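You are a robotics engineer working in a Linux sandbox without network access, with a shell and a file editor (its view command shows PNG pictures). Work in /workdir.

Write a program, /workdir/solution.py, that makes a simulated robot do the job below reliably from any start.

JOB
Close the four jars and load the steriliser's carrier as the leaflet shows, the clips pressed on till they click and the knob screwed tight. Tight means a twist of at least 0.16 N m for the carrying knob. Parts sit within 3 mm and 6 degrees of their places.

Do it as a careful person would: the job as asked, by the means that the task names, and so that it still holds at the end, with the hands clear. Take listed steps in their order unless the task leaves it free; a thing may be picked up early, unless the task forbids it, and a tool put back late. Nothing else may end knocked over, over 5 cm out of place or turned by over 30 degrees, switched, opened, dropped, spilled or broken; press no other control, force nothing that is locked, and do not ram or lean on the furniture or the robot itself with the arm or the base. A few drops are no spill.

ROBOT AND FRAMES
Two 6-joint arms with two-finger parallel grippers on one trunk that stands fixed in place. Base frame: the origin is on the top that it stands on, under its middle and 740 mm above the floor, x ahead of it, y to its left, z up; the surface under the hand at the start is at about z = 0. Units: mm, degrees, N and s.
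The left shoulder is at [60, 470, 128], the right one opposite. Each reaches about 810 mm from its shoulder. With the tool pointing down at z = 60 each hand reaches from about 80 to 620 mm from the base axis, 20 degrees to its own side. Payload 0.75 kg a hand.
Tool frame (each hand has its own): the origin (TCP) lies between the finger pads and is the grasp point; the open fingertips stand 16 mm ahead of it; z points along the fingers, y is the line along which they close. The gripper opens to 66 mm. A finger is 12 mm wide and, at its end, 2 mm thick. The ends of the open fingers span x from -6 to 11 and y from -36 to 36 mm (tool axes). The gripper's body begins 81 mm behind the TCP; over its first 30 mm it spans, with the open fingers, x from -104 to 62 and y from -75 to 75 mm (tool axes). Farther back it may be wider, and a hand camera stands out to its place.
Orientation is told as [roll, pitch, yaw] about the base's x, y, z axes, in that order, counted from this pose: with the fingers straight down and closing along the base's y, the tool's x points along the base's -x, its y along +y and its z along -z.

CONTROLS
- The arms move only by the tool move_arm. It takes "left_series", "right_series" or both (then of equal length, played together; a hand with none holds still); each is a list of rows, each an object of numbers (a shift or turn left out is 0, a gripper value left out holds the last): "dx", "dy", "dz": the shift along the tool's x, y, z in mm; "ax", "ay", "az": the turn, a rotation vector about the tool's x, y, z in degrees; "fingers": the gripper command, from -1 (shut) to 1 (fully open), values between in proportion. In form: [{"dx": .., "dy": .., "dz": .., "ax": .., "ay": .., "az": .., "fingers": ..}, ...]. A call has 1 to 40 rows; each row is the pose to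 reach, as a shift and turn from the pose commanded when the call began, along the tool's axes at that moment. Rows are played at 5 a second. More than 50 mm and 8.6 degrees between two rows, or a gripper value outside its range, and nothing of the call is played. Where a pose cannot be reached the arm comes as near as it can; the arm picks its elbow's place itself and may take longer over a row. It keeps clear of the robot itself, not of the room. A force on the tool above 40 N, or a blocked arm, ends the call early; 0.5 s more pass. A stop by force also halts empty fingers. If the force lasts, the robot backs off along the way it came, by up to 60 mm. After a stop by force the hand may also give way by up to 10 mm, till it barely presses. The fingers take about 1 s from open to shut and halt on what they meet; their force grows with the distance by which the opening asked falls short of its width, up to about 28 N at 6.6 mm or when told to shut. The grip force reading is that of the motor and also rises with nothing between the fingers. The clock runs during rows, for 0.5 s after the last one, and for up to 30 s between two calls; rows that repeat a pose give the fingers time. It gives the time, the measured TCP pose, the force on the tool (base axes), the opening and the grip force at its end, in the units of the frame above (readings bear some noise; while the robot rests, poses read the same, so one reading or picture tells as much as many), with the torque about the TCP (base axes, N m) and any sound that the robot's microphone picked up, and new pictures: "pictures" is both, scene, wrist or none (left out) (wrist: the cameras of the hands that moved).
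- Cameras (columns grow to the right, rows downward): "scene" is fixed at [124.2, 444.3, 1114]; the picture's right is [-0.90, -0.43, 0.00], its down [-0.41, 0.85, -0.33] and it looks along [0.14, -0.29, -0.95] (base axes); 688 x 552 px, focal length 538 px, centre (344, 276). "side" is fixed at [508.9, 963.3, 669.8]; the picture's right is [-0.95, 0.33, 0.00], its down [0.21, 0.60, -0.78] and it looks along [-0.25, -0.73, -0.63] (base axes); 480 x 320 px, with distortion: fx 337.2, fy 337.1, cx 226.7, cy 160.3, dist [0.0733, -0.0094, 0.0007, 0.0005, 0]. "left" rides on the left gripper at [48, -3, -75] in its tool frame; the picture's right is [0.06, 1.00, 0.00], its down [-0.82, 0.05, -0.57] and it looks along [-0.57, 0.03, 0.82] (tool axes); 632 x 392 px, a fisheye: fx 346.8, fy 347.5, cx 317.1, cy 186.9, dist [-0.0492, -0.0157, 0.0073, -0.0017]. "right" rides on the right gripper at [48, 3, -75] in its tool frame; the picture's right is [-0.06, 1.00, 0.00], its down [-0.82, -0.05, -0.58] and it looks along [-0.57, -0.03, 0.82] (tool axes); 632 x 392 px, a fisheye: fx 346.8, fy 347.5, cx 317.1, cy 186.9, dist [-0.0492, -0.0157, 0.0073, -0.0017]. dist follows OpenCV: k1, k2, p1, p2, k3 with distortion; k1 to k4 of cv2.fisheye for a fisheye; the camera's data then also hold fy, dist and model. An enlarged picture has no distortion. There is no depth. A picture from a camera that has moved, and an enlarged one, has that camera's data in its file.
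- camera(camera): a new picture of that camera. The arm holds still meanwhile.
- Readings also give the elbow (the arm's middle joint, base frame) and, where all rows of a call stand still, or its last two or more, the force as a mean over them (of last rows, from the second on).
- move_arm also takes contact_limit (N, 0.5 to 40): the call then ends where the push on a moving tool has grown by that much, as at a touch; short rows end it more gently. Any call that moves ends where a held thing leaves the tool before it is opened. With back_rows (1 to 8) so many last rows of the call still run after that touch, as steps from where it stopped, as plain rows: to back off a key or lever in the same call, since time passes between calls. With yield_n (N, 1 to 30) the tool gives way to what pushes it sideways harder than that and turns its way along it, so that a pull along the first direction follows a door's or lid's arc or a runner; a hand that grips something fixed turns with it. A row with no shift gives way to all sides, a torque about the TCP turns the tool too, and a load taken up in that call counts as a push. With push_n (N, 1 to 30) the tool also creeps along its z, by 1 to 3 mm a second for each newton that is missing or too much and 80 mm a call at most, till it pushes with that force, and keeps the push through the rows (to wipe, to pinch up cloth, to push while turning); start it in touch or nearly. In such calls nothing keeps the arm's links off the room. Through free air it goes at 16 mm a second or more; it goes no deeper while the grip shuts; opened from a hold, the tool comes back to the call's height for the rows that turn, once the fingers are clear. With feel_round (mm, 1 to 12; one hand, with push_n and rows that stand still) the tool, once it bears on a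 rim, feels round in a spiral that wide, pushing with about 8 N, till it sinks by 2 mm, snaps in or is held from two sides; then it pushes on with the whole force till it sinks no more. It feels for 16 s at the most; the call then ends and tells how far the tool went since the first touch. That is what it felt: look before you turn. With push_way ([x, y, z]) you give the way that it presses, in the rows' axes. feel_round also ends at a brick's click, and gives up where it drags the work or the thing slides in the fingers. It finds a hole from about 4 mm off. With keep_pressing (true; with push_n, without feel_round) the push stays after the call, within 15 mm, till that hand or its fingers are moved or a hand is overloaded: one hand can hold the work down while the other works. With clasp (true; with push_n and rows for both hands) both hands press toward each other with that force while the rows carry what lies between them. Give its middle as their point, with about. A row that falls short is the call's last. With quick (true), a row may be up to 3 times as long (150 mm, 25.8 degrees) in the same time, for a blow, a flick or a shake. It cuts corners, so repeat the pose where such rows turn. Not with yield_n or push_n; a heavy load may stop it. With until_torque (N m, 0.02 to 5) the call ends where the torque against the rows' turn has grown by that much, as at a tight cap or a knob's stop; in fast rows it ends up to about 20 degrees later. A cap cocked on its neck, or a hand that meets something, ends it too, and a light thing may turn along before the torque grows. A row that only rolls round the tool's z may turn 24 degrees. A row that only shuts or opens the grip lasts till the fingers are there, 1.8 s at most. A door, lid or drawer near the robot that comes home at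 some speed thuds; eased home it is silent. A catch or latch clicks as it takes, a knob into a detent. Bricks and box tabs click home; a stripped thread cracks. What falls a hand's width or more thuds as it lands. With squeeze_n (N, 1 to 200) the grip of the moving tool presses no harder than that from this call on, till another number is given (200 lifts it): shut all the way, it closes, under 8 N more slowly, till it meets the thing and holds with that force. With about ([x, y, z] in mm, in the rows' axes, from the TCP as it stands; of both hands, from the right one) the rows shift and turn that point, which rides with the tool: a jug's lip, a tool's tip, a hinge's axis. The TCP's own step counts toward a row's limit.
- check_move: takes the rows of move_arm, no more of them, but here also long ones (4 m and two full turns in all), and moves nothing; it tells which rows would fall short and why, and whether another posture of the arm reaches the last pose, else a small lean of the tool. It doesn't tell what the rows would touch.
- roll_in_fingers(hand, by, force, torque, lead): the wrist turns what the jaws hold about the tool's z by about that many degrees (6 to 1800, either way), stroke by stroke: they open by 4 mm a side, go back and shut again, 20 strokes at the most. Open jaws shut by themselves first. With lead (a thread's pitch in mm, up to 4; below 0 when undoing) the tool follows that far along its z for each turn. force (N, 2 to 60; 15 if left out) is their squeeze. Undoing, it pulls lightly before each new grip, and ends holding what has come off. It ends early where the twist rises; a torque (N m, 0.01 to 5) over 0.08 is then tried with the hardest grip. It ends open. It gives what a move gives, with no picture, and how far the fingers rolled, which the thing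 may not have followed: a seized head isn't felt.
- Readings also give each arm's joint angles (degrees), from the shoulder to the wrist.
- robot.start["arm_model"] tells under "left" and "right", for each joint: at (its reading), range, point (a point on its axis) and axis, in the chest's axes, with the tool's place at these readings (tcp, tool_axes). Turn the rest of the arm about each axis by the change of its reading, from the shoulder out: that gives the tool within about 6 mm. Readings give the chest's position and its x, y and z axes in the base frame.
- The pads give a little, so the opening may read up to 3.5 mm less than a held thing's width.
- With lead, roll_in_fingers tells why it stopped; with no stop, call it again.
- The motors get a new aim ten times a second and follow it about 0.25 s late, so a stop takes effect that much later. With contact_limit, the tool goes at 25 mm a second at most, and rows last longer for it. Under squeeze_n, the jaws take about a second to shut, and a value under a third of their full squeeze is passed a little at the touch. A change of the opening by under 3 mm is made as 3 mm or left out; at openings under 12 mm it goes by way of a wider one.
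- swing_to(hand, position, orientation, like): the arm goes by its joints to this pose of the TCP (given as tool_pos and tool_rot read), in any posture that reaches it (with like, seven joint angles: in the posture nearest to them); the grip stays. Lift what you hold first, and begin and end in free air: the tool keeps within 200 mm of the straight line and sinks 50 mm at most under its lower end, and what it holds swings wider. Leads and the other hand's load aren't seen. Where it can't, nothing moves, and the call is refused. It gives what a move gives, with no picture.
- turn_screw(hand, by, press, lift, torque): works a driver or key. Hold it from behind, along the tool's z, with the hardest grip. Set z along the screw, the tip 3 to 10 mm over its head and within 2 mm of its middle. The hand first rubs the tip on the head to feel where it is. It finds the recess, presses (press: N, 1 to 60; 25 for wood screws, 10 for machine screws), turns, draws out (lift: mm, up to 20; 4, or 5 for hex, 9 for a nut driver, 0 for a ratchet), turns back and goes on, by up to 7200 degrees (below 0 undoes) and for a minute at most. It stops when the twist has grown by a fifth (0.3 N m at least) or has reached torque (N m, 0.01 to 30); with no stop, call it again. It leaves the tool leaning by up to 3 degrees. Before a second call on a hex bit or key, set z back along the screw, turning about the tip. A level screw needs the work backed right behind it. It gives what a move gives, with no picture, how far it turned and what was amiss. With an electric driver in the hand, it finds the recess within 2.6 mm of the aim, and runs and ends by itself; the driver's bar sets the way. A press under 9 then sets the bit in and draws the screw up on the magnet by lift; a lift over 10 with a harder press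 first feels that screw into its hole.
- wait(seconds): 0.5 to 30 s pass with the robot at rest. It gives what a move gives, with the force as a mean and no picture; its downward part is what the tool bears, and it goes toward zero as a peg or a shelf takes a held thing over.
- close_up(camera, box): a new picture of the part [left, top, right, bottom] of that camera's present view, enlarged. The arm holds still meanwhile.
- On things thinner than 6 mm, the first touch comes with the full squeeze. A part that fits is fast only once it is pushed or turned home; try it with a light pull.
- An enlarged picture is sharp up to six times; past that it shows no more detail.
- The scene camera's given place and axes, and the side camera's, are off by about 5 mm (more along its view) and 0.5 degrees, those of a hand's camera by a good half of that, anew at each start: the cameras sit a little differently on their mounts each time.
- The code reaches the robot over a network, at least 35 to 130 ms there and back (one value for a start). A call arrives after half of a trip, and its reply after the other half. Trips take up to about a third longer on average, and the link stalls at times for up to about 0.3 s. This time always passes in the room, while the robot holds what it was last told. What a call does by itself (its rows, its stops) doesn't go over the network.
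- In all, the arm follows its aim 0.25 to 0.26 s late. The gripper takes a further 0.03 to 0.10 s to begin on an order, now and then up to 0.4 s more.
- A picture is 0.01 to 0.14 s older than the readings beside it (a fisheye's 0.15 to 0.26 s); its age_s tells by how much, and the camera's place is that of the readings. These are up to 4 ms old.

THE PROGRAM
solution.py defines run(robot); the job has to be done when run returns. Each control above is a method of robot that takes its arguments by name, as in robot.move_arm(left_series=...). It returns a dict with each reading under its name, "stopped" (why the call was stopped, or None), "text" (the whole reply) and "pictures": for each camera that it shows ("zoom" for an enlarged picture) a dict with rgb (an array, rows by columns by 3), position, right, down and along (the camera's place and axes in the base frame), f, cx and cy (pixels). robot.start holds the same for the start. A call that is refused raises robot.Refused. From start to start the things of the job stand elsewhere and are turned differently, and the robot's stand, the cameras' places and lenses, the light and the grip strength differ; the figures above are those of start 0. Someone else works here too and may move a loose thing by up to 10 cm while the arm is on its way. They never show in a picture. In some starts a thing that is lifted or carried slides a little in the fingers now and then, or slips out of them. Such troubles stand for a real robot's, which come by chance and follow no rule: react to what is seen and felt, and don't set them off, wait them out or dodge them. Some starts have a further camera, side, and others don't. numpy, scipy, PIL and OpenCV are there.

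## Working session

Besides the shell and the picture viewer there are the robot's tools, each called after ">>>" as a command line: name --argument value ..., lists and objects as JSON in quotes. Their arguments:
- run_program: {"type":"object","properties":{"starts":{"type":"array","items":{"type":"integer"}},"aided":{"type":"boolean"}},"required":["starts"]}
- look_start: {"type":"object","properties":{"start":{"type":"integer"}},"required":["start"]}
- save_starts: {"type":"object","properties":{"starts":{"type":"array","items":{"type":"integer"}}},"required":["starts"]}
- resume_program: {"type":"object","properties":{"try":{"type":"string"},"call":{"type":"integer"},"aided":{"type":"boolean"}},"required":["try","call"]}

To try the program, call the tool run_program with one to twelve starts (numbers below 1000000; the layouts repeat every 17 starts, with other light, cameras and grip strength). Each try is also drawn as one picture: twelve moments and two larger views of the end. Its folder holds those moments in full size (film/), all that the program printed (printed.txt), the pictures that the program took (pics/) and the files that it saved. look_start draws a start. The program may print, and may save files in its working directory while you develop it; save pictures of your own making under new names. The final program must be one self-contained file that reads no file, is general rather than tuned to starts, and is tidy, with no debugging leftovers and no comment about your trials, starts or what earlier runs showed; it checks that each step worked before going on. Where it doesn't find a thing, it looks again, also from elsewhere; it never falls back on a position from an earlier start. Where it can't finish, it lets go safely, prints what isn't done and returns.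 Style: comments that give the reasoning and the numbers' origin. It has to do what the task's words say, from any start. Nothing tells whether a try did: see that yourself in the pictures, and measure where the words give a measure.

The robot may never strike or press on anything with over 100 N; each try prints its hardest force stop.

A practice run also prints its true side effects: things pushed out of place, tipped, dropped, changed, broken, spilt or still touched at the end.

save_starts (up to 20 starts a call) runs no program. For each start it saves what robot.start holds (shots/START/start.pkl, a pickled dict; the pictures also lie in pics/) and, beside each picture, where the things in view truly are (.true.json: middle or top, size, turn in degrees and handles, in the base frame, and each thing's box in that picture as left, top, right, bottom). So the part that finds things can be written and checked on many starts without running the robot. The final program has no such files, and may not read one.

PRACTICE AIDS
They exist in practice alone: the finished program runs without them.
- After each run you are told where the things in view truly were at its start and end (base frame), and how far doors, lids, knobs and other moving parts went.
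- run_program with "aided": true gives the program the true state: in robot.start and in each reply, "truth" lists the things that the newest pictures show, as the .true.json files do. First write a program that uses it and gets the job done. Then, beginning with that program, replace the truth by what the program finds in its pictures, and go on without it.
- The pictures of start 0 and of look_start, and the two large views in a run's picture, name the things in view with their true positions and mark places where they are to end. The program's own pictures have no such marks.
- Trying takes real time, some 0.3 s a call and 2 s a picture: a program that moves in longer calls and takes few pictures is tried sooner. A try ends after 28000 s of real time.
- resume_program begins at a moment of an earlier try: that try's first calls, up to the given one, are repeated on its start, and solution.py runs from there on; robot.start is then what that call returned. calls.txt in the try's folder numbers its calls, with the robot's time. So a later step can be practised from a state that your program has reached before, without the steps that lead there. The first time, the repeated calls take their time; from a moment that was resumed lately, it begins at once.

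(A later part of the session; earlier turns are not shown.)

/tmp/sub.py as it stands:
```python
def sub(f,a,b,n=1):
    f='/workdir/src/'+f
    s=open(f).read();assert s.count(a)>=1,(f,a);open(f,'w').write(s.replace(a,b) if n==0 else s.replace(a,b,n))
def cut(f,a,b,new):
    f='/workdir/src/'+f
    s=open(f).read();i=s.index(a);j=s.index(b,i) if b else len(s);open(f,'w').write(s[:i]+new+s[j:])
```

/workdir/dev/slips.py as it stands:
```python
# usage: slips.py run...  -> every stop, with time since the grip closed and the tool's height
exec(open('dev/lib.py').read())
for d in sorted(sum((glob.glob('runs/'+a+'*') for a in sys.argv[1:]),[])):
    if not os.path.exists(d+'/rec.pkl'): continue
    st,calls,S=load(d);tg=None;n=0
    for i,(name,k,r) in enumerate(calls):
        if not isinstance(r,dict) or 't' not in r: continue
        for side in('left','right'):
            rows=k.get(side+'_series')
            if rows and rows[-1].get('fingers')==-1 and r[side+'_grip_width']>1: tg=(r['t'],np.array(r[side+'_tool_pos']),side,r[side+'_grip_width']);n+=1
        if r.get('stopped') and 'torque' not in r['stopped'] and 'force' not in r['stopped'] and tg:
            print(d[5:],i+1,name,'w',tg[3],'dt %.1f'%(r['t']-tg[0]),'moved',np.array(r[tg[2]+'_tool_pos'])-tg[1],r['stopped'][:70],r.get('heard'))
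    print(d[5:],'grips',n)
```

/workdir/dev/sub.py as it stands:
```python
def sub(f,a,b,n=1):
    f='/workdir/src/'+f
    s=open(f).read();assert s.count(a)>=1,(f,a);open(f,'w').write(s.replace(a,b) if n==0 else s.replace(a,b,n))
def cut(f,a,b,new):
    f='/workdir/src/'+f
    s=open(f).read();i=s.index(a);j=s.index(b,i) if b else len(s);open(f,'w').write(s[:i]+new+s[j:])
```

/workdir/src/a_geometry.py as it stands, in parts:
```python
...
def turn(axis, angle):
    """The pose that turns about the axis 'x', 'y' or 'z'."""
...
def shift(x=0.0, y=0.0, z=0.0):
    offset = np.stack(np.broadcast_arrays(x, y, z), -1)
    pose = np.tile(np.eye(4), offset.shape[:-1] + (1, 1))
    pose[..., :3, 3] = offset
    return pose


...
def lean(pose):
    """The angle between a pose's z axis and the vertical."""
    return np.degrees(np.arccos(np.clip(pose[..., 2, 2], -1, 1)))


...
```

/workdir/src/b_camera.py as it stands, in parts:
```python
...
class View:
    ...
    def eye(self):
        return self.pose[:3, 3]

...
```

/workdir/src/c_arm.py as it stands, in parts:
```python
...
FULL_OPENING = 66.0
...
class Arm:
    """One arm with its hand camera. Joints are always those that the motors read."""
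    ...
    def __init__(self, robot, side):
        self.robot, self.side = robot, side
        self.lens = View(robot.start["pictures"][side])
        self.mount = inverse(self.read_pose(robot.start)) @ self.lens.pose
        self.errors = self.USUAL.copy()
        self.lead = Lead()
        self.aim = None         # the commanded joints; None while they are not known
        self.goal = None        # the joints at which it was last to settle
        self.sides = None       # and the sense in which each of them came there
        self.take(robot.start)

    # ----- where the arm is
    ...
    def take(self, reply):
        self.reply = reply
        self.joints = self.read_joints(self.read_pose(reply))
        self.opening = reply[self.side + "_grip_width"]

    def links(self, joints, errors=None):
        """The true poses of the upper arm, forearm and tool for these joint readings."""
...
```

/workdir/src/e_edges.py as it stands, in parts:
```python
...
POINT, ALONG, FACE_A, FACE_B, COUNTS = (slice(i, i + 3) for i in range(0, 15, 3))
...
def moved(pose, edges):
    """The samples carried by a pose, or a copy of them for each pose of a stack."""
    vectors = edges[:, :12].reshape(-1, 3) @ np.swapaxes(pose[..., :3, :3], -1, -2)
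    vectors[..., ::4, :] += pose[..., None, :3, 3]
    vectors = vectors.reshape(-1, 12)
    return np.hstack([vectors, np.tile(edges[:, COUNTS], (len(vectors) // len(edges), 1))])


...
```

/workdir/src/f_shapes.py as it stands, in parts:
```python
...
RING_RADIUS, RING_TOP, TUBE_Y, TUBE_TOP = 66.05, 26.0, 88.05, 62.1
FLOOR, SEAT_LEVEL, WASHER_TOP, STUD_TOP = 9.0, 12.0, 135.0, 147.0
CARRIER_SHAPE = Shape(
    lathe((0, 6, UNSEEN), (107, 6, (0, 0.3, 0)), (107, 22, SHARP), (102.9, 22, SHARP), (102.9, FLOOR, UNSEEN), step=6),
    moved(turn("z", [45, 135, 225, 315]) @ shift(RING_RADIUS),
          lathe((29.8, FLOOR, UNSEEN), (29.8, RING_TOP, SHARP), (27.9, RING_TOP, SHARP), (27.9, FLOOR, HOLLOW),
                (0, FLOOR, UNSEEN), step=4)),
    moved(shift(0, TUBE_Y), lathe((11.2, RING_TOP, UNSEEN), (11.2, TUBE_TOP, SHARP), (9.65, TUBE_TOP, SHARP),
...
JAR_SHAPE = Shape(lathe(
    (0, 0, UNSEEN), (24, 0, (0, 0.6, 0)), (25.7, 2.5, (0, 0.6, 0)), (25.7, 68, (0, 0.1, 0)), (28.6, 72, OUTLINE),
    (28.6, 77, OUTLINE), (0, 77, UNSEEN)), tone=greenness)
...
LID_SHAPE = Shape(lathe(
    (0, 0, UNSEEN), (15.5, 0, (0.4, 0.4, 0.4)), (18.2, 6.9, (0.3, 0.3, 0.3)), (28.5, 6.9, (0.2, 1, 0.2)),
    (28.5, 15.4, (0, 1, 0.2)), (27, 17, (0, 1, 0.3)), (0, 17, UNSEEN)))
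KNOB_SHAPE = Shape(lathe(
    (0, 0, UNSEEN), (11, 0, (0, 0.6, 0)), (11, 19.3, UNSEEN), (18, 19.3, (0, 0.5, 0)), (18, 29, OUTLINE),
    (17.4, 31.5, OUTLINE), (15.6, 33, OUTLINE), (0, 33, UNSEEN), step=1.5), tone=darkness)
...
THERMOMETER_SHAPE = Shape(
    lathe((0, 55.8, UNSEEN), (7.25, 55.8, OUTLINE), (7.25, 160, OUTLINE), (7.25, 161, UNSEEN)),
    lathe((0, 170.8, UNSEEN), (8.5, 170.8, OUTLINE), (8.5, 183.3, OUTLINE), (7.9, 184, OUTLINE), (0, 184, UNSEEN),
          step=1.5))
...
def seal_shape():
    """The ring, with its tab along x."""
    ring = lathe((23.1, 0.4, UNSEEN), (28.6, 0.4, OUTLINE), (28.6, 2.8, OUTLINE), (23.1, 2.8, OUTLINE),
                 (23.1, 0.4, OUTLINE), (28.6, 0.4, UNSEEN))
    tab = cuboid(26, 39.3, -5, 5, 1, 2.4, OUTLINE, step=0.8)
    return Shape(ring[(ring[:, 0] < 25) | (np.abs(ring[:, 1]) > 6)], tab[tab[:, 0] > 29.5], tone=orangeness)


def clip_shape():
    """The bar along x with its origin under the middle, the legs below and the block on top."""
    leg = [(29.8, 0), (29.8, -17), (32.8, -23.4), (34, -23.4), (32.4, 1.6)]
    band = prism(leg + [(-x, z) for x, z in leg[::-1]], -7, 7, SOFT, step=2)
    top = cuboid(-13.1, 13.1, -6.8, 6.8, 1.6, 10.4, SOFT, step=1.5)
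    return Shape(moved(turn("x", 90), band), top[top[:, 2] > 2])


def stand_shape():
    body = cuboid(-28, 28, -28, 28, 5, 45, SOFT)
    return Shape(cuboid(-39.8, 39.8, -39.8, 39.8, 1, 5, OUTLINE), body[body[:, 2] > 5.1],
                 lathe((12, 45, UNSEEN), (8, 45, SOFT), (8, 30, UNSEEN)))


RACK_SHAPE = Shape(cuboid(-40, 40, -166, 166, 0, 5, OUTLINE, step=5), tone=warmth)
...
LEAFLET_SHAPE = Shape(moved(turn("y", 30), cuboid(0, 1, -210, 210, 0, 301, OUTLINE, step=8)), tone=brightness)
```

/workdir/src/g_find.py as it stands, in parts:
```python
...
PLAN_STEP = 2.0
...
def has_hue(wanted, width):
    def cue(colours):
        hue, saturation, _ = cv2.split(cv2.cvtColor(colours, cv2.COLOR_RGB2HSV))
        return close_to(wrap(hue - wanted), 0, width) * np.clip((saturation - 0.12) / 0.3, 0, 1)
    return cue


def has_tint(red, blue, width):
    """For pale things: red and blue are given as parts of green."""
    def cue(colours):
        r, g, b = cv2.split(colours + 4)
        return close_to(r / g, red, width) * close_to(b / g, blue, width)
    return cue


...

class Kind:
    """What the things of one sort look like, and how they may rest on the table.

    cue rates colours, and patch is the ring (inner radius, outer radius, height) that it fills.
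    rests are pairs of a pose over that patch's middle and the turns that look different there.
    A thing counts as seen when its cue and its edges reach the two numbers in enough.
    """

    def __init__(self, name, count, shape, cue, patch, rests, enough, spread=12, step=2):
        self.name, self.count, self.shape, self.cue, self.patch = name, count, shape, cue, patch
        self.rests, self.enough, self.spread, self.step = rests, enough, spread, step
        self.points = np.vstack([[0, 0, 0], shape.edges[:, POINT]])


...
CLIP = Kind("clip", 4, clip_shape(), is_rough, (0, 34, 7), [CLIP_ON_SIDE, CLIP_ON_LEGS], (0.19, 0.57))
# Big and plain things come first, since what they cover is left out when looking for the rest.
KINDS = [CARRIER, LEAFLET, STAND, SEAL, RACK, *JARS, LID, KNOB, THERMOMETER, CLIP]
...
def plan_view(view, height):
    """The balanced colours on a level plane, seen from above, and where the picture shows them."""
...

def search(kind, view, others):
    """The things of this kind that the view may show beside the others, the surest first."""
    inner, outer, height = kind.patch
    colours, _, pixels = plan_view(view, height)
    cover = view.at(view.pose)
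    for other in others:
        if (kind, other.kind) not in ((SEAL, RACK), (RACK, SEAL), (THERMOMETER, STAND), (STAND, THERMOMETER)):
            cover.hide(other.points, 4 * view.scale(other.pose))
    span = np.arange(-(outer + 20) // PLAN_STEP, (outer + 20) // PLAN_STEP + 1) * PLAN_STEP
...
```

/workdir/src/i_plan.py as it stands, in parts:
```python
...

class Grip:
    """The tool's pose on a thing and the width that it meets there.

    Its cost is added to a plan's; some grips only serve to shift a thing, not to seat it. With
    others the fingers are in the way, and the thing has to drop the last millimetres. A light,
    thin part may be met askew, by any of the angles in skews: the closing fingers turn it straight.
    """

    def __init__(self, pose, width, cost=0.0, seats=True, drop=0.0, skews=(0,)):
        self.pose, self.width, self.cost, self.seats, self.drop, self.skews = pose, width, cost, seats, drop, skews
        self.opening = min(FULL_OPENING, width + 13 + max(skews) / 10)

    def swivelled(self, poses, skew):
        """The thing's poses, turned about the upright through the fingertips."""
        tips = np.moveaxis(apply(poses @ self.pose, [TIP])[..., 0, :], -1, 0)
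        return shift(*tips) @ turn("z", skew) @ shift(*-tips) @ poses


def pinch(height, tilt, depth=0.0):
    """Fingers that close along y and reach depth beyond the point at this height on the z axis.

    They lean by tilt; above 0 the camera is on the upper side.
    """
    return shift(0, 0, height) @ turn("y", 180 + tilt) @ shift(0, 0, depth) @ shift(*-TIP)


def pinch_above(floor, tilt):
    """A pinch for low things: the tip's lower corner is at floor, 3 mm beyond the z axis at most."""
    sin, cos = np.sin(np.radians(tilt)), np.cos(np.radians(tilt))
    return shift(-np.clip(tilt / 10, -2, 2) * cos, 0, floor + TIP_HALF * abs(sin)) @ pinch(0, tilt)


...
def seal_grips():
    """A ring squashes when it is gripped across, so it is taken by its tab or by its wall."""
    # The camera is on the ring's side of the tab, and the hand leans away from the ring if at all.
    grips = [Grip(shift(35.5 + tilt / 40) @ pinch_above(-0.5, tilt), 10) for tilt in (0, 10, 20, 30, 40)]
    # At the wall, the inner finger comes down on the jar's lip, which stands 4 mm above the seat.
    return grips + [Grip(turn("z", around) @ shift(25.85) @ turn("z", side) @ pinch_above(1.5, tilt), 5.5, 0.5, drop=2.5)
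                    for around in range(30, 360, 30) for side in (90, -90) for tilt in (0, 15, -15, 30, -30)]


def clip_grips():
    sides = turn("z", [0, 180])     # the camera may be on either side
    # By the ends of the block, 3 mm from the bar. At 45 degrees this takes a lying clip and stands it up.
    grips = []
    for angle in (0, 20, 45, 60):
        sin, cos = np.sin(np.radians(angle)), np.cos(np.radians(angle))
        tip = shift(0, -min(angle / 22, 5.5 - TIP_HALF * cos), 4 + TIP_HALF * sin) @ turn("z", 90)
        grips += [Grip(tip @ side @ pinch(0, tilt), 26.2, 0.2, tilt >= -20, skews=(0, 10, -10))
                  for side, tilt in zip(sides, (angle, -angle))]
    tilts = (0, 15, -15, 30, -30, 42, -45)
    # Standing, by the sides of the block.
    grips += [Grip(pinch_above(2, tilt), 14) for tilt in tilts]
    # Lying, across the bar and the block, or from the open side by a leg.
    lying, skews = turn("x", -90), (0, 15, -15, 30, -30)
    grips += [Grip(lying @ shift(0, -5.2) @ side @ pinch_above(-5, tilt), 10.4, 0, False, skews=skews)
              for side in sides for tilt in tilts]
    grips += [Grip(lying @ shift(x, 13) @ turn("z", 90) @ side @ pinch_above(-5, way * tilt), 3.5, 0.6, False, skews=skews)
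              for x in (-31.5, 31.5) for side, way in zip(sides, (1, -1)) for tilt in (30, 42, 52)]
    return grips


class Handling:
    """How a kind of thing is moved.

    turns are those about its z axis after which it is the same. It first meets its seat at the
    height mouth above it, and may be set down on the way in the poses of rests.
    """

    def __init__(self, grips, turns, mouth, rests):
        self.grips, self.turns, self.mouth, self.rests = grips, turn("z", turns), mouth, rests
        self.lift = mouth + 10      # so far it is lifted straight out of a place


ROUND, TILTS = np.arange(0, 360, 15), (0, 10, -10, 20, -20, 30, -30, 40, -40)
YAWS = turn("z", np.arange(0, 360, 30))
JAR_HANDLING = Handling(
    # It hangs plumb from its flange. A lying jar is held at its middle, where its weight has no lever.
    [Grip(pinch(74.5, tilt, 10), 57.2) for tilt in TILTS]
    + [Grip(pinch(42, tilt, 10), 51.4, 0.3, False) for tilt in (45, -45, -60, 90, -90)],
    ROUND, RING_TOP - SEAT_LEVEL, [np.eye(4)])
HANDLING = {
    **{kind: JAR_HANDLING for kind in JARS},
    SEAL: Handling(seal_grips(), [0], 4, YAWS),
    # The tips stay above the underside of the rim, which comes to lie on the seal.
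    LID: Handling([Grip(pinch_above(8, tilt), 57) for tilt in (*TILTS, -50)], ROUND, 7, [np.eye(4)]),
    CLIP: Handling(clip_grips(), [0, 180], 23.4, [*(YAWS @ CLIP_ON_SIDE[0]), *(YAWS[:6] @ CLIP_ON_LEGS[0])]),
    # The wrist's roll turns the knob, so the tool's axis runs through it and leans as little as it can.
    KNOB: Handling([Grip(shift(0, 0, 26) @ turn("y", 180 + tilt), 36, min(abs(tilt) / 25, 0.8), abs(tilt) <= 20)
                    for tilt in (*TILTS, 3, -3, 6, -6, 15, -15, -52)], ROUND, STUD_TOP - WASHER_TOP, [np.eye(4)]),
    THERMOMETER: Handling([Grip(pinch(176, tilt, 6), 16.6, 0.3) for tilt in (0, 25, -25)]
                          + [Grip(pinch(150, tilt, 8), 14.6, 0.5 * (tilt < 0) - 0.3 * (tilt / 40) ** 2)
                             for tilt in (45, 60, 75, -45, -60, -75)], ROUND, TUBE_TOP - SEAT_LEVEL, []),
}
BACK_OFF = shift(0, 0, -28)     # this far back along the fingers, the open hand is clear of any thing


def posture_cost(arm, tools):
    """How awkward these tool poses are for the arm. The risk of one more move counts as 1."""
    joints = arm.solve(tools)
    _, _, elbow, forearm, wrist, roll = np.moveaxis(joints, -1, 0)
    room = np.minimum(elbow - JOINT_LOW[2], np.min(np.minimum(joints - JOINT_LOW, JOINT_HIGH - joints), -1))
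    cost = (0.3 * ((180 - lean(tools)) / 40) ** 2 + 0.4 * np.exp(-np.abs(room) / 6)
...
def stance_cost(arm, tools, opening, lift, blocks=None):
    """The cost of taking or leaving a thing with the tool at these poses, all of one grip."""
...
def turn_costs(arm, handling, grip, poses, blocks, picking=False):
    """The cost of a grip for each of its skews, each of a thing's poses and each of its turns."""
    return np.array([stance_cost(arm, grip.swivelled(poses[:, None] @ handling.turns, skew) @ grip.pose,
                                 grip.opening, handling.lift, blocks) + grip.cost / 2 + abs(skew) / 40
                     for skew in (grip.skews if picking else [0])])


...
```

```bash
cd /workdir; for d in runs/033_*; do echo == $d; grep -E "TROUBLE|plan|WIDE !" $d/out.txt | cut -c1-210 | head -60; done
```

```text
== runs/033_start103
[99] plan [('left', 0, 0, [215.0, -46.0])] 1.06
[137] plan [('left', 0, 0, [142.0, 64.0])] 1.07
[153] TROUBLE the left arm was stopped: stopped in row 8 (left hand): the held thing left the tool; the commanded pose is now the measured one ['  File "solution.py", line 1330, in go_by_joints', '    ~~~~~~^^^
[155] TROUBLE the damson jar is not where it was ['  File "solution.py", line 2302, in recover', '    ~~~~~~~~~~~~~~~~~^^', '    raise Lost(load.thing)']
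[174] plan [('left', 1, 10, [142.0, 64.0])] 1.1
[206] plan [('left', 0, 0, [234.0, 45.0])] 1.08
[220] in hand mirabelle jar [-0.16  1.34  0.42 -1.12  1.2  -0.27] score 0.67 0.78 seen 0.71 open 55.3 WIDE !
[239] plan [('left', 2, 10, [123.0, -28.0])] 1.14
[271] plan [('right', 0, 0, [215.0, -46.0])] 1.15
[322] plan [('right', 0, 0, [234.0, 46.0])] 1.32
[371] plan [('right', 0, 0, [142.0, 63.0])] 1.39
[413] plan [('right', 35, 0, [122.0, -27.0])] 1.73
[430] TROUBLE the right arm was stopped: stopped in row 13 (right hand): the held thing left the tool; the commanded pose is now the measured one ['  File "solution.py", line 1330, in go_by_joints', '    ~~~~~~
[432] TROUBLE the seal is not where it was ['  File "solution.py", line 2302, in recover', '    ~~~~~~~~~~~~~~~~~^^', '    raise Lost(load.thing)']
[435] plan [('right', 25, 0, [122.0, -27.0])] 1.71
[441] TROUBLE the seal is not where it was ['  File "solution.py", line 1844, in look_at', '           ~~~~~~~~~~~~^^^^^^^^^^^^^^^^^^^^^^^^^^^^^', '    raise Lost(thing)']
[444] plan [('right', 15, 0, [122.0, -27.0])] 1.72
[460] TROUBLE the seal was missed ['  File "solution.py", line 2079, in fetch', '    ~~~~~~~~~^^^^^^^^^^^^^^^^^^^^^^^^', '    raise Trouble(f"the {thing.kind.name} was missed")']
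[460] plan [('right', 5, 0, [122.0, -27.0])] 1.84
[514] plan [('left', 0, 0, [123.0, -29.0])] 1.06
[550] plan [('left', 0, 0, [142.0, 63.0])] 1.08
[582] plan [('left', 0, 0, [215.0, -47.0])] 1.1
[598] TROUBLE the left arm was stopped: stopped in row 6 (left hand): the held thing left the tool; the commanded pose is now the measured one ['  File "solution.py", line 1330, in go_by_joints', '    ~~~~~~^^^
[600] TROUBLE the lid is not where it was ['  File "solution.py", line 2302, in recover', '    ~~~~~~~~~~~~~~~~~^^', '    raise Lost(load.thing)']
[603] plan [('left', 2, 10, [215.0, -47.0])] 1.16
[624] in hand lid [ 0.66 -0.    3.95  0.13 -0.01  0.18] score 0.48 0.94 seen 0.86 open 55.3 WIDE !
[633] plan [('left', 0, 0, [234.0, 44.0])] 1.11
[665] plan [('right', 7, 60, [430.0, 80.0]), ('left', 8, 0, [143.0, 62.0])] 3.56
[699] plan [('left', 8, 0, [143.0, 62.0])] 1.08
[748] plan [('right', 4, 45, [430.0, 80.0]), ('left', 8, 0, [234.0, 43.0])] 3.36
[776] plan [('left', 8, 0, [234.0, 43.0])] 1.08
[875] TROUBLE the clip does not snap on ['  File "solution.py", line 2120, in fill', '    ~~~~~~~~~~~~~~~^^^^^^^^^^^^^^^^^^^^^^^^', '    raise Trouble("the clip does not snap on")']
[875] plan [('left', 9, 15, [235.0, 44.0])] 1.19
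[889] in hand clip [-0.46 -0.02  2.29  0.   -0.44  0.07] score 0.71 0.78 seen 0.65 open 12.8 WIDE !
[977] TROUBLE the clip does not snap on ['  File "solution.py", line 2120, in fill', '    ~~~~~~~~~~~~~~~^^^^^^^^^^^^^^^^^^^^^^^^', '    raise Trouble("the clip does not snap on")']
[977] plan [('left', 10, 15, [235.0, 45.0])] 1.23
[1081] TROUBLE the clip does not snap on ['  File "solution.py", line 2120, in fill', '    ~~~~~~~~~~~~~~~^^^^^^^^^^^^^^^^^^^^^^^^', '    raise Trouble("the clip does not snap on")']
[1081] plan [('left', 0, 0, [234.0, 46.0])] 1.31
[1183] TROUBLE the clip does not snap on ['  File "solution.py", line 2120, in fill', '    ~~~~~~~~~~~~~~~^^^^^^^^^^^^^^^^^^^^^^^^', '    raise Trouble("the clip does not snap on")']
[1183] plan [('left', 1, 0, [233.0, 46.0])] 1.31
[1289] TROUBLE the clip does not snap on ['  File "solution.py", line 2120, in fill', '    ~~~~~~~~~~~~~~~^^^^^^^^^^^^^^^^^^^^^^^^', '    raise Trouble("the clip does not snap on")']
[1289] plan [('left', 8, 0, [233.0, 46.0])] 1.47
[1389] TROUBLE the clip does not snap on ['  File "solution.py", line 2120, in fill', '    ~~~~~~~~~~~~~~~^^^^^^^^^^^^^^^^^^^^^^^^', '    raise Trouble("the clip does not snap on")']
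[1389] plan [('right', 9, 15, [233.0, 46.0])] 1.5
[1516] TROUBLE the clip does not snap on ['  File "solution.py", line 2120, in fill', '    ~~~~~~~~~~~~~~~^^^^^^^^^^^^^^^^^^^^^^^^', '    raise Trouble("the clip does not snap on")']
[1516] plan [('right', 10, 15, [232.0, 45.0])] 1.55
[1552] in hand clip [ -8.84   0.07   5.69  -0.34 -11.86   0.71] score 0.46 0.59 seen 0.62 open 13.0 WIDE !
[1642] TROUBLE the clip does not snap on ['  File "solution.py", line 2120, in fill', '    ~~~~~~~~~~~~~~~^^^^^^^^^^^^^^^^^^^^^^^^', '    raise Trouble("the clip does not snap on")']
== runs/033_start107
[95] plan [('left', 0, 0, [326.0, 98.0])] 1.07
[110] TROUBLE the left arm was stopped: stopped in row 4 (left hand): the held thing left the tool; the commanded pose is now the measured one ['  File "solution.py", line 1886, in lift', '    ~~~~~~^^^^^^^^^^^
[112] TROUBLE the mirabelle jar is not where it was ['  File "solution.py", line 2302, in recover', '    ~~~~~~~~~~~~~~~~~^^', '    raise Lost(load.thing)']
[115] plan [('left', 1, 10, [326.0, 98.0])] 1.1
[147] plan [('left', 0, 0, [335.0, 5.0])] 1.08
[182] plan [('left', 2, 10, [428.0, 14.0])] 1.19
[188] TROUBLE the bean jar is not where it was ['  File "solution.py", line 1844, in look_at', '           ~~~~~~~~~~~~^^^^^^^^^^^^^^^^^^^^^^^^^^^^^', '    raise Lost(thing)']
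[191] plan [('left', 1, 10, [428.0, 14.0])] 1.25
[228] plan [('left', 8, 40, [419.0, 107.0])] 2.04
[256] in hand cherry jar [-9.9  -4.6  -6.21  1.15 -1.6  -3.19] score 0.22 0.35 seen 0.59 open 54.2 WIDE !
[256] TROUBLE the cherry jar is no longer held as it was ['  File "solution.py", line 1909, in carry', '    ~~~~~~~~~~^^', '    raise Trouble(f"the {self.thing.kind.name} is no longer held as it was")']
[261] in hand cherry jar [-10.56  -0.46  -4.22   0.29  -5.81  -0.42] score 0.26 0.40 seen 0.57 open 54.0 WIDE !
[261] TROUBLE the cherry jar is no longer held as it was ['  File "solution.py", line 1909, in carry', '    ~~~~~~~~~~^^', '    raise Trouble(f"the {self.thing.kind.name} is no longer held as it was")']
[265] in hand cherry jar [-6.43 -0.23  2.44  0.16 -5.99  0.09] score 0.26 0.35 seen 0.61 open 54.0 WIDE !
[265] TROUBLE the cherry jar is no longer held as it was ['  File "solution.py", line 1909, in carry', '    ~~~~~~~~~~^^', '    raise Trouble(f"the {self.thing.kind.name} is no longer held as it was")']
[269] in hand cherry jar [-11.16  -0.31  -4.48   0.59  -5.33  -0.18] score 0.23 0.39 seen 0.58 open 54.0 WIDE !
[269] TROUBLE the cherry jar is no longer held as it was ['  File "solution.py", line 1909, in carry', '    ~~~~~~~~~~^^', '    raise Trouble(f"the {self.thing.kind.name} is no longer held as it was")']
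[273] in hand cherry jar [-11.06  -0.29  -4.22   0.36  -5.95  -0.26] score 0.25 0.42 seen 0.58 open 54.0 WIDE !
[278] plan [('left', 7, 40, [419.0, 107.0])] 2.27
[292] in hand cherry jar [-5.25 -5.84  2.71  2.15 -1.67  4.83] score 0.27 0.50 seen 0.76 open 55.2 WIDE !
[300] in hand cherry jar [-5.48  4.19  2.67 -1.21 -7.27 -3.36] score 0.35 0.60 seen 0.80 open 54.7 WIDE !
[315] TROUBLE the cherry jar is not where it was ['  File "solution.py", line 1844, in look_at', '           ~~~~~~~~~~~~^^^^^^^^^^^^^^^^^^^^^^^^^^^^^', '    raise Lost(thing)']
== runs/033_start109
[97] plan [('left', 0, 0, [358.0, 84.0])] 1.07
[103] TROUBLE the mirabelle jar is not where it was ['  File "solution.py", line 1844, in look_at', '           ~~~~~~~~~~~~^^^^^^^^^^^^^^^^^^^^^^^^^^^^^', '    raise Lost(thing)']
[106] plan [('left', 1, 10, [358.0, 84.0])] 1.11
[136] plan [('left', 2, 10, [451.0, 80.0])] 1.14
[168] plan [('left', 3, 20, [448.0, -13.0])] 1.6
[185] TROUBLE no free way for the left arm ['  File "solution.py", line 1330, in go_by_joints', '           ~~~~~^^^^^^^^^^^^^^^^^^^^^^^^^^^^^^^', '    raise Trouble(f"no free way for the {arm.side} arm")']
[200] plan [('left', 8, 40, [354.0, -10.0])] 1.97
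[222] in hand damson jar [-0.26  0.36  0.5  -0.51 -0.61  0.37] score 0.57 0.63 seen 0.60 open 56.3 WIDE !
[233] plan [('left', 3, 20, [448.0, -13.0])] 1.6
[252] TROUBLE no free way for the left arm ['  File "solution.py", line 1330, in go_by_joints', '           ~~~~~^^^^^^^^^^^^^^^^^^^^^^^^^^^^^^^', '    raise Trouble(f"no free way for the {arm.side} arm")']
[263] plan [('left', 4, 20, [448.0, -13.0])] 1.98
[278] TROUBLE no free way for the left arm ['  File "solution.py", line 1330, in go_by_joints', '           ~~~~~^^^^^^^^^^^^^^^^^^^^^^^^^^^^^^^', '    raise Trouble(f"no free way for the {arm.side} arm")']
[282] in hand bean jar [ 1.5  -0.43 -1.25  0.45  0.78 -0.31] score 0.63 0.72 seen 0.71 open 55.0 WIDE !
[289] plan [('left', 3, 20, [448.0, -13.0])] 2.01
[304] TROUBLE no free way for the left arm ['  File "solution.py", line 1330, in go_by_joints', '           ~~~~~^^^^^^^^^^^^^^^^^^^^^^^^^^^^^^^', '    raise Trouble(f"no free way for the {arm.side} arm")']
[313] plan [('left', 5, 30, [448.0, -13.0])] 2.2
[349] plan [('right', 65, 0, [355.0, -9.0])] 1.73
[397] plan [('right', 107, 15, [449.0, -14.0])] 1.87
[412] in hand seal [-2.27  0.2  -2.4  -3.18  1.81  2.66] score 0.62 0.97 seen 0.42 open 4.8 WIDE !
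[420] in hand seal [ 1.77  0.04 -0.08 -0.56  5.62  0.12] score 0.66 0.97 seen 0.42 open 3.8 WIDE !
[534] plan [('right', 111, 15, [358.0, 84.0])] 1.93
[556] in hand seal [  0.9   -0.85  -5.4    3.64 -12.27   0.09] score 0.40 0.67 seen 0.58 open 3.8 WIDE !
[570] TROUBLE the seal is not where it was ['  File "solution.py", line 1844, in look_at', '           ~~~~~~~~~~~~^^^^^^^^^^^^^^^^^^^^^^^^^^^^^', '    raise Lost(thing)']
[595] plan [('left', 0, 0, [357.0, 84.0])] 1.22
[603] TROUBLE the seal is not where it was ['  File "solution.py", line 1844, in look_at', '           ~~~~~~~~~~~~^^^^^^^^^^^^^^^^^^^^^^^^^^^^^', '    raise Lost(thing)']
[606] plan [('left', 0, 0, [357.0, 84.0])] 1.62
[612] TROUBLE the seal is not where it was ['  File "solution.py", line 1844, in look_at', '           ~~~~~~~~~~~~^^^^^^^^^^^^^^^^^^^^^^^^^^^^^', '    raise Lost(thing)']
[615] plan [('left', 30, 0, [357.0, 84.0])] 1.69
[621] TROUBLE the seal is not where it was ['  File "solution.py", line 1844, in look_at', '           ~~~~~~~~~~~~^^^^^^^^^^^^^^^^^^^^^^^^^^^^^', '    raise Lost(thing)']
[746] plan [('right', 76, 15, [357.0, 84.0])] 1.93
[788] TROUBLE the seal is not where it was ['  File "solution.py", line 1844, in look_at', '           ~~~~~~~~~~~~^^^^^^^^^^^^^^^^^^^^^^^^^^^^^', '    raise Lost(thing)']
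[915] plan [('left', 40, 0, [357.0, 84.0])] 1.69
[924] TROUBLE the seal is not where it was ['  File "solution.py", line 1844, in look_at', '           ~~~~~~~~~~~~^^^^^^^^^^^^^^^^^^^^^^^^^^^^^', '    raise Lost(thing)']
== runs/033_start114
[89] plan [('left', 0, 0, [391.0, 77.0])] 1.07
[115] in hand bean jar [-0.47 -1.26  0.15  1.08 -0.4  -0.8 ] score 0.56 0.62 seen 0.75 open 54.7 WIDE !
[126] plan [('left', 0, 0, [298.0, 79.0])] 1.07
[159] plan [('left', 0, 0, [296.0, -15.0])] 1.07
[191] plan [('left', 2, 10, [389.0, -16.0])] 1.2
[225] plan [('right', 0, 0, [295.0, -15.0])] 1.28
[277] plan [('right', 35, 0, [390.0, -17.0])] 1.73
[320] plan [('right', 12, 15, [298.0, 78.0])] 1.87
[334] in hand seal [-2.2   1.46 -1.51  2.03  1.35 -1.6 ] score 0.91 0.98 seen 0.41 open 4.5 WIDE !
[341] in hand seal [ 1.34 -0.08  1.38 -1.85  2.79  3.21] score 0.57 0.83 seen 0.42 open 3.8 WIDE !
[364] plan [('right', 103, 30, [391.0, 76.0])] 2.34
[407] plan [('right', 4, 20, [390.0, -16.0])] 1.56
[440] plan [('left', 0, 0, [392.0, 77.0])] 1.08
[476] plan [('left', 0, 0, [295.0, -15.0])] 1.11
[508] plan [('left', 0, 0, [298.0, 79.0])] 1.11
[542] plan [('right', 4, 45, [296.0, -17.0])] 2.68
[595] plan [('right', 15, 0, [113.0, -195.0]), ('left', 4, 45, [393.0, 77.0])] 3.76
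[618] plan [('left', 4, 45, [393.0, 77.0])] 2.58
[665] plan [('left', 28, 45, [433.0, 355.0]), ('left', 4, 45, [299.0, 78.0])] 4.86
[682] in hand clip [-0.04 -0.59  0.02  1.37  0.34  0.42] score 0.70 0.82 seen 0.51 open 10.9 WIDE !
[694] plan [('left', 4, 45, [299.0, 78.0])] 2.61
[740] plan [('right', 22, 0, [510.0, -434.0]), ('right', 4, 45, [391.0, -16.0])] 3.62
[750] TROUBLE the clip is not where it was ['  File "solution.py", line 1844, in look_at', '           ~~~~~~~~~~~~^^^^^^^^^^^^^^^^^^^^^^^^^^^^^', '    raise Lost(thing)']
[753] plan [('right', 15, 0, [510.0, -446.0]), ('right', 4, 45, [391.0, -16.0])] 3.64
[767] in hand clip [-1.4   0.5   2.36 -2.62 -7.05  0.13] score 0.67 0.77 seen 0.60 open 10.9 WIDE !
[780] plan [('right', 4, 45, [391.0, -16.0])] 2.54
[814] TROUBLE the clip sits askew ['  File "solution.py", line 2120, in fill', '    ~~~~~~~~~~~~~~~^^^^^^^^^^^^^^^^^^^^^^^^', '    raise Trouble("the clip sits askew")']
[814] plan [('right', 10, 15, [390.0, -16.0])] 1.25
[865] plan [('right', 14, 15, [344.0, 31.0])] 1.97
[880] in hand knob [ 0.18 -1.43 -1.15  4.69  0.33 -3.57] score 0.59 0.87 seen 0.58 open 33.6 WIDE !
[1001] plan [('right', 3, 45, [345.0, 119.0])] 1.7
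[1022] in hand thermometer [ 0.11 -0.01 -0.08  0.3   0.07 -0.76] score 0.61 0.94 seen 0.59 open 12.5 WIDE !
```

```bash
cd /workdir; grep -hE "LET GO clip|CLIP |PLACED clip" runs/033_start114/out.txt runs/033_start103/out.txt runs/030*/out.txt runs/031*/out.txt| cut -c1-120 | head -50; grep -hE "tighten" runs/033_start114/out.txt runs/032*/out.txt | cut -c1-80; sed -n '/\[80[0-9]\]/,/\[830\]/p' runs/033_start103/out.txt | cut -c1-150 | head -30
```

```text
[580] LET GO clip [0.77 1.31 1.73] 0.28032035843142467 0.3688285729430916
[582] CLIP [ 0.53 -0.55  1.73] 0.28032035843142467 0.3688285729430916
[595] PLACED clip [ 0. -0.  0.] 0.0 0.0 t 819.5
[655] LET GO clip [-1.68 -0.29  1.7 ] 0.24744632466837402 0.3526973652780505
[657] CLIP [-1.17  0.46  1.7 ] 0.24744632466837402 0.3526973652780505
[665] PLACED clip [ 0. -0.  0.] 0.0 0.0 t 929.9
[729] LET GO clip [-1.01 -0.35  1.54] 0.5722754739627618 0.27625516419848656
[731] CLIP [ 0.66 -0.46  1.54] 0.5722754739627618 0.27625516419848656
[740] PLACED clip [ 0. -0.  0.] 0.0 0.0 t 1037.7
[812] LET GO clip [-0.83 -0.28  1.91] -3.2837642517424683 0.7147955025962752
[814] CLIP [-0.2  -0.72  1.91] -3.2837642517424683 0.7147955025962752
[852] LET GO clip [-1.12  0.7   4.3 ] -0.06441080051294534 0.7357391039640041
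[854] CLIP [-0.72 -0.15  4.3 ] -0.06441080051294534 0.7357391039640041
[865] PLACED clip [0. 0. 0.] 0.0 0.0 t 1201.9
[738] LET GO clip [ 0.12 -0.99  3.73] -0.4736890038841466 0.152596905385162
[740] CLIP [-0.25  0.79  3.73] -0.4736890038841466 0.152596905385162
[748] PLACED clip [0. 0. 0.] 0.0 0.0 t 1074.7
[816] LET GO clip [-0.55 -0.92  1.01] -0.3942850950978709 0.4021675748511145
[818] CLIP [0.57 0.1  1.01] -0.3942850950978709 0.4021675748511145
[838] CLIP [0.93 0.01 1.2 ] -0.34213833893409173 0.7718531792214642
[858] CLIP [0.84 0.01 0.9 ] -0.5601289502694158 0.7047523473927667
[918] LET GO clip [ 0.79 -0.5   1.01] 0.4777218472041511 0.6158655400966171
[920] CLIP [ 1.07 -0.06  1.01] 0.4777218472041511 0.6158655400966171
[939] CLIP [1.08 0.02 1.07] 0.3253374260870885 0.36136986516746655
[959] CLIP [ 1.03 -0.13  1.18] 0.10369891004526721 0.4007506383986492
[1020] LET GO clip [0.4  0.77 1.99] -0.780950343295558 0.9814763323733074
[1022] CLIP [0.01 0.34 1.99] -0.780950343295558 0.9814763323733074
[1042] CLIP [-1.19  0.28  1.17] -0.7235880665277818 1.203395608884048
[1062] CLIP [-1.15  0.4   1.  ] -0.6740165892066443 1.2930050910924795
[1122] LET GO clip [0.13 0.8  0.97] 0.24543938177497182 0.5882289097250684
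[1124] CLIP [-0.63 -0.08  0.97] 0.24543938177497182 0.5882289097250684
[1144] CLIP [-0.51  0.13  1.12] 0.4661104266118343 0.773344639710349
[1164] CLIP [-0.57  0.27  0.95] -0.9359670172164556 0.7113753285038966
[1226] LET GO clip [-0.05  0.8   1.06] -0.16117851046647047 0.5819175405467155
[1228] CLIP [-0.55  0.33  1.06] -0.16117851046647047 0.5819175405467155
[1251] CLIP [-1.06 -0.19  0.94] -0.3088201556832928 0.8334260544057096
[1271] CLIP [-1.22  0.88  0.82] -0.022332405688416657 1.5098002128403762
[1330] LET GO clip [-0.85  1.62  1.08] -0.18021509143352432 0.6285160772422336
[1332] CLIP [-0.85  1.62  1.08] -0.18021509143352432 0.6285160772422336
[1352] CLIP [-1.08 -0.02  0.97] -0.16119715717474037 0.7320833548090312
[1371] CLIP [-0.77  0.07  1.08] -0.18313260690740663 0.42217542699776833
[1441] LET GO clip [-1.45 -0.39  2.09] 0.10292245138904832 0.4388712743952154
[1443] CLIP [-1.37 -0.27  2.09] 0.10292245138904832 0.4388712743952154
[1472] CLIP [-1.42  0.22  1.45] 0.4782739268038796 0.6139135826115949
[1495] CLIP [-1.66  0.19  1.33] 0.7206268837289826 1.0901640486884099
[1564] LET GO clip [-1.7   0.46  0.87] 0.42558517895758996 0.7370996546007892
[1566] CLIP [-1.7   0.46  0.87] 0.42558517895758996 0.7370996546007892
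[1595] CLIP [-1.03  0.3   1.01] 0.28026037480438504 0.8244770848263961
[1620] CLIP [-0.62  0.11  2.19] 0.4127655869962439 0.7885727320081979
[529] LET GO clip [ 0.2  -0.99  2.66] -0.2595745491043999 0.6028596142314194
[987]   tighten 0.2 0.2 None None
[988]   tighten 0.1 0.35 None None
[989]   tighten 0.9 0.36 None None
[990]   tighten 2.1 0.36 None None
[991]   tighten 3.0 0.36 None None
[992]   tighten 3.8 0.32 None None
[993]   tighten 4.8 0.32 None None
[994]   tighten 5.7 0.37 None None
[995]   tighten 6.7 0.45 None None
[979]   tighten -0.3 0.15 None None
[980]   tighten -0.2 0.31 None None
[981]   tighten 0.3 0.4 None None
[982]   tighten 0.8 0.43 None None
[801] measure seal moved [ 0.41  0.97 -0.35 -0.11  0.04  0.29] score 0.80 seen 0.71
[804] in hand clip [-0.05  0.02  0.16 -0.03  1.08  0.03] score 0.78 0.82 seen 0.59 open 12.8 [-0.85  0.08  1.15  0.14  0.95 -0.08]
[806]   settle [ 0.91 -0.07  0.45]
[808]   settle [-0.41 -0.16  0.24]
[809]   down 17.1 [-0.43 -0.07 17.35] [1.3, -1.2, 4.1] None None
[810]   down 7.8 [-0.4  -0.01  7.86] [1.0, -1.6, 4.0] None None
[811]   down -1.5 [-0.71 -0.37  2.36] [1.2, -4.2, 13.6] None snap
[816] measure clip moved [ 1.02  0.16 -0.99  0.26  0.41 -0.13] score 0.79 seen 1.00
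[816] LET GO clip [-0.55 -0.92  1.01] -0.3942850950978709 0.4021675748511145
[816]    truth spring clip [153.0, 76.0, 99.0] 168.0 0 [82.0, 116.0]
[818] measure seal moved [ 0.85  0.2  -0.29 -0.07 -0.07 -0.06] score 0.81 seen 0.62
[818] CLIP [0.57 0.1  1.01] -0.3942850950978709 0.4021675748511145
[822]   settle [ 0.3   0.14 -0.08]
[823]   press [ 0.51 -0.39  2.31] [3.2, -4.8, 15.2] None None
[824]   press [ 0.47 -0.11  2.21] [1.5, -2.9, 18.0] None None
[825]   press [ 0.39 -0.25  2.01] [2.2, -3.8, 22.1] None None
[826]   press [ 0.41 -0.26  2.01] [2.7, -4.0, 27.0] None None
[827]   press [ 0.42 -0.14  1.92] [-0.8, 2.1, 25.9] None None
[828]   press [ 0.42 -0.14  1.92] [0.9, -2.6, 34.6] None None
[829]   press [ 0.42 -0.14  1.92] [0.5, 3.2, 35.7] None None
[830]   press [-0.11 -0.36  2.31] [-1.4, 2.1, -0.6] stopped (left hand): the force on the tool passed its limit at 40 N (the readings are from after t
```

View /workdir/start0/pics/000_side.png

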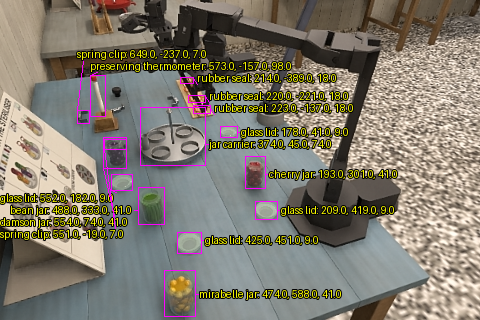

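```bash
cd /workdir; cp -r src /tmp/src_ctx10_start
cat > /tmp/e1.py <<'E'
exec(open('/tmp/sub.py').read())
# 1 sounds
sub('c_arm.py','''        self.sides = None       # and the sense in which each of them came there
''','''        self.sides = None       # and the sense in which each of them came there
        self.heard = ""         # the sounds during its moves
''')
sub('c_arm.py','''        self.opening = reply[self.side + "_grip_width"]
''','''        self.opening = reply[self.side + "_grip_width"]
        self.heard += reply.get("heard") or ""
''')
# 2,3 grips
cut('i_plan.py','class Grip:','    def swivelled','''class Grip:
    """The tool's pose on a thing and the width that it meets there.

    Its cost is added to a plan's. Some grips only serve to shift a thing, not to seat it, and some
    only hold a thing that hangs plumb. With others the fingers are in the way, and the thing has to
    drop the last millimetres. A light, thin part may be met askew, by any of the angles in skews:
    the closing fingers turn it straight.
    """

    def __init__(self, pose, width, cost=0.0, seats=True, plumb=False, drop=0.0, skews=(0,)):
        self.pose, self.width, self.cost = pose, width, cost
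        self.seats, self.plumb, self.drop, self.skews = seats, plumb, drop, skews
        self.opening = min(FULL_OPENING, width + 13 + max(skews) / 10)

''')
cut('i_plan.py','    # At the wall, the inner','def clip_grips','''    # At the wall, the inner finger would come down on the jar's lip, which stands 4 mm above the seat.
    # Leaning fingers hold the wall by their corners, and may tip the ring.
    return grips + [Grip(turn("z", around) @ shift(25.85) @ turn("z", side) @ pinch_above(-0.5, tilt), 5.5,
                         0.5 + abs(tilt) / 30, drop=5)
                    for around in range(30, 360, 30) for side in (90, -90) for tilt in (0, 15, -15, 30, -30)]


''')
cut('i_plan.py','class Handling:','BACK_OFF =','''class Handling:
    """How a kind of thing is moved.

    turns are those about its z axis after which it is the same. It first meets its seat at the
    height mouth above it, and may be set down on the way in the poses of rests. In the hand, where
    it is close and plain to see, its edges have to fit with at least the score sure.
    """

    def __init__(self, grips, turns, mouth, rests, sure):
        self.grips, self.turns, self.mouth, self.rests, self.sure = grips, turn("z", turns), mouth, rests, sure
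        self.lift = mouth + 10      # so far it is lifted straight out of a place


ROUND, TILTS = np.arange(0, 360, 15), (0, 10, -10, 20, -20, 30, -30, 40, -40)
YAWS = turn("z", np.arange(0, 360, 30))
# Leaning by these, the hand can turn a round thing from its side onto its foot, or from its head onto its side.
OVERTURNS = (45, -45, -60, 90, -90, 120, 135, -135)
JAR_HANDLING = Handling(
    # It hangs from its flange. A lying jar is held at its middle, where its weight has no lever.
    [Grip(pinch(74.5, tilt, 10), 57.2, plumb=True) for tilt in TILTS]
    + [Grip(pinch(42, tilt, 10), 51.4, 0.3, False) for tilt in OVERTURNS],
    ROUND, RING_TOP - SEAT_LEVEL, [np.eye(4), *(YAWS @ JAR_ON_SIDE.pose)], 0.45)
HANDLING = {
    **{kind: JAR_HANDLING for kind in JARS},
    SEAL: Handling(seal_grips(), [0], 4, YAWS, 0.72),
    # The tips stay above the underside of the rim, which comes to lie on the seal.
    LID: Handling([Grip(pinch_above(8, tilt), 57) for tilt in (*TILTS, -50)]
                  + [Grip(pinch(11.2, tilt, 2), 57, 1, False) for tilt in OVERTURNS],
                  ROUND, 7, [np.eye(4), *(YAWS @ LID_ON_EDGE.pose)], 0.6),
    CLIP: Handling(clip_grips(), [0, 180], 23.4, [*(YAWS @ CLIP_ON_SIDE.pose), *(YAWS[:6] @ CLIP_ON_LEGS.pose)], 0.45),
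    # The wrist's roll turns the knob, so the tool's axis runs through it and leans as little as it can.
    KNOB: Handling([Grip(shift(0, 0, 26) @ turn("y", 180 + tilt), 36, min(abs(tilt) / 25, 0.8), abs(tilt) <= 20)
                    for tilt in (*TILTS, 3, -3, 6, -6, 15, -15, -52)]
                   + [Grip(pinch(25, tilt, 4), 36, 1, False) for tilt in OVERTURNS],
                   ROUND, STUD_TOP - WASHER_TOP, [np.eye(4), *(YAWS @ KNOB_ON_SIDE.pose)], 0.45),
    THERMOMETER: Handling([Grip(pinch(176, tilt, 6), 16.6, 0.3, plumb=True) for tilt in (0, 25, -25)]
                          + [Grip(pinch(150, tilt, depth), 14.6, 0.5 * (tilt < 0) - 0.3 * (tilt / 40) ** 2 + 2 / depth)
                             for tilt in (45, 60, 75, -45, -60, -75) for depth in (8, 3)],
                          ROUND, TUBE_TOP - SEAT_LEVEL, [], 0.45),
}
''')
sub('i_plan.py','''    return np.array([stance_cost(arm, grip.swivelled(poses[:, None] @ handling.turns, skew) @ grip.pose,
                                 grip.opening, handling.lift, blocks) + grip.cost / 2 + abs(skew) / 40
                     for skew in (grip.skews if picking else [0])])''','''    cost = np.where(grip.plumb & (lean(poses) > 15), np.inf, grip.cost / 2)[:, None]
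    return np.array([stance_cost(arm, grip.swivelled(poses[:, None] @ handling.turns, skew) @ grip.pose,
                                 grip.opening, handling.lift, blocks) + cost + abs(skew) / 40
                     for skew in (grip.skews if picking else [0])])''')

# finding: rests with own heights
cut('g_find.py','class Kind:','# Big and plain','''class Rest:
    """A way to lie: the pose over the middle of the thing's patch of colour, that patch's height,
    and the turns about the upright that look different."""

    def __init__(self, pose, height, turns=np.arange(0, 360, 8)):
        self.pose, self.height, self.turns = pose, height, turns


class Kind:
    """What the things of one sort look like, and how they may lie.

    cue rates colours, and patch is the ring (inner and outer radius) that it fills. The rests in
    fallen are only those of a thing that has slipped from the fingers. A thing counts as seen when
    its cue and its edges reach the two numbers in enough.
    """

    def __init__(self, name, count, shape, cue, patch, enough, rests, fallen=(), spread=12, step=2):
        self.name, self.count, self.shape, self.cue, self.patch = name, count, shape, cue, patch
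        self.enough, self.rests, self.fallen, self.spread, self.step = enough, rests, fallen, spread, step
        self.points = np.vstack([[0, 0, 0], shape.edges[:, POINT]])


def upright(height, turns=(0,)):
    return Rest(np.eye(4), height, turns)


def overturned(angle, middle, height):
    """The pose of a thing that is tipped over, with this point of its axis at this height."""
    return shift(0, 0, height) @ turn("y", angle) @ shift(0, 0, -middle)


# The flange is wider than the body, so a jar on its side lifts its mouth by 2 degrees.
JAR_ON_SIDE = Rest(overturned(87.8, 40, 27.2), 45)
LID_ON_EDGE = Rest(overturned(90, 11, 28.5), 12)
KNOB_ON_SIDE = Rest(overturned(90, 22, 18), 28)
CLIP_ON_SIDE = Rest(shift(0, 0, 7) @ turn("x", 90) @ shift(0, 0, 6), 7)
CLIP_ON_LEGS = Rest(shift(0, 0, 23.4), 7, np.arange(0, 180, 8))
WOOD = has_hue(33, 12)

LEAFLET = Kind("leaflet", 1, LEAFLET_SHAPE, is_bright, (0, 210), (0.1, 0.4),
               [Rest(shift(-70), 60, np.arange(-15, 16, 3))], spread=112, step=8)
CARRIER = Kind("carrier", 1, CARRIER_SHAPE, has_tint(1.02, 0.98, 0.05), (0, 105), (0.3, 0.5),
               [upright(16, np.arange(0, 90, 3))])
STAND = Kind("stand", 1, stand_shape(), WOOD, (0, 40), (0.6, 0.6), [upright(25, np.arange(0, 90, 6))])
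RACK = Kind("rack", 1, RACK_SHAPE, WOOD, (0, 170), (0.06, 0.5), [upright(6, np.arange(0, 180, 4))], spread=96, step=8)
SEAL = Kind("seal", 4, seal_shape(), has_hue(16, 9), (22, 29), (0.35, 0.6), [Rest(shift(0, 0, 16), 20)],
            [Rest(np.eye(4), 3)])
JARS = [Kind(name + " jar", 1, JAR_SHAPE, has_hue(hue, width), (0, 25), (0.25, 0.35), [upright(45), JAR_ON_SIDE],
             [Rest(overturned(180, 81, 0), 45, [0])])
        for name, hue, width in (("cherry", 358, 14), ("bean", 100, 22), ("mirabelle", 47, 10), ("damson", 275, 25))]
LID = Kind("lid", 4, LID_SHAPE, has_tint(0.92, 0.95, 0.04), (0, 28), (0.25, 0.6), [upright(12)],
           [Rest(overturned(180, 17, 0), 12, [0]), LID_ON_EDGE])
KNOB = Kind("knob", 1, KNOB_SHAPE, is_dark, (0, 18), (0.6, 0.55), [upright(28)],
            [Rest(overturned(180, 33, 0), 28, [0]), KNOB_ON_SIDE])
THERMOMETER = Kind("thermometer", 1, THERMOMETER_SHAPE, has_hue(4, 12), (0, 9), (0.4, 0.5),
                   [Rest(shift(0, 0, 6), 185, [0])], [Rest(overturned(89.5, 177, 8.5), 10, np.arange(0, 360, 2))])
CLIP = Kind("clip", 4, clip_shape(), is_rough, (0, 34), (0.19, 0.57), [CLIP_ON_SIDE, CLIP_ON_LEGS],
            [Rest(shift(0, 0, 10.4) @ turn("x", 180), 7, np.arange(0, 180, 8))])
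''')
cut('g_find.py','def search(',None,'''def patches(kind, view, height):
    """The places where the kind's colour makes its patch at this height, and how clearly."""
    inner, outer = kind.patch
    colours, _, pixels = plan_view(view, height)
    span = np.arange(-(outer + 20) // PLAN_STEP, (outer + 20) // PLAN_STEP + 1) * PLAN_STEP
    radius = np.hypot(span[:, None], span)
    patch = (radius >= inner) & (radius <= outer)
    round_it = (radius < inner - 6) | (np.abs(radius - outer - 12) < 6)
    return patch, round_it
''')
E
echo
```

```text
(no output)
```

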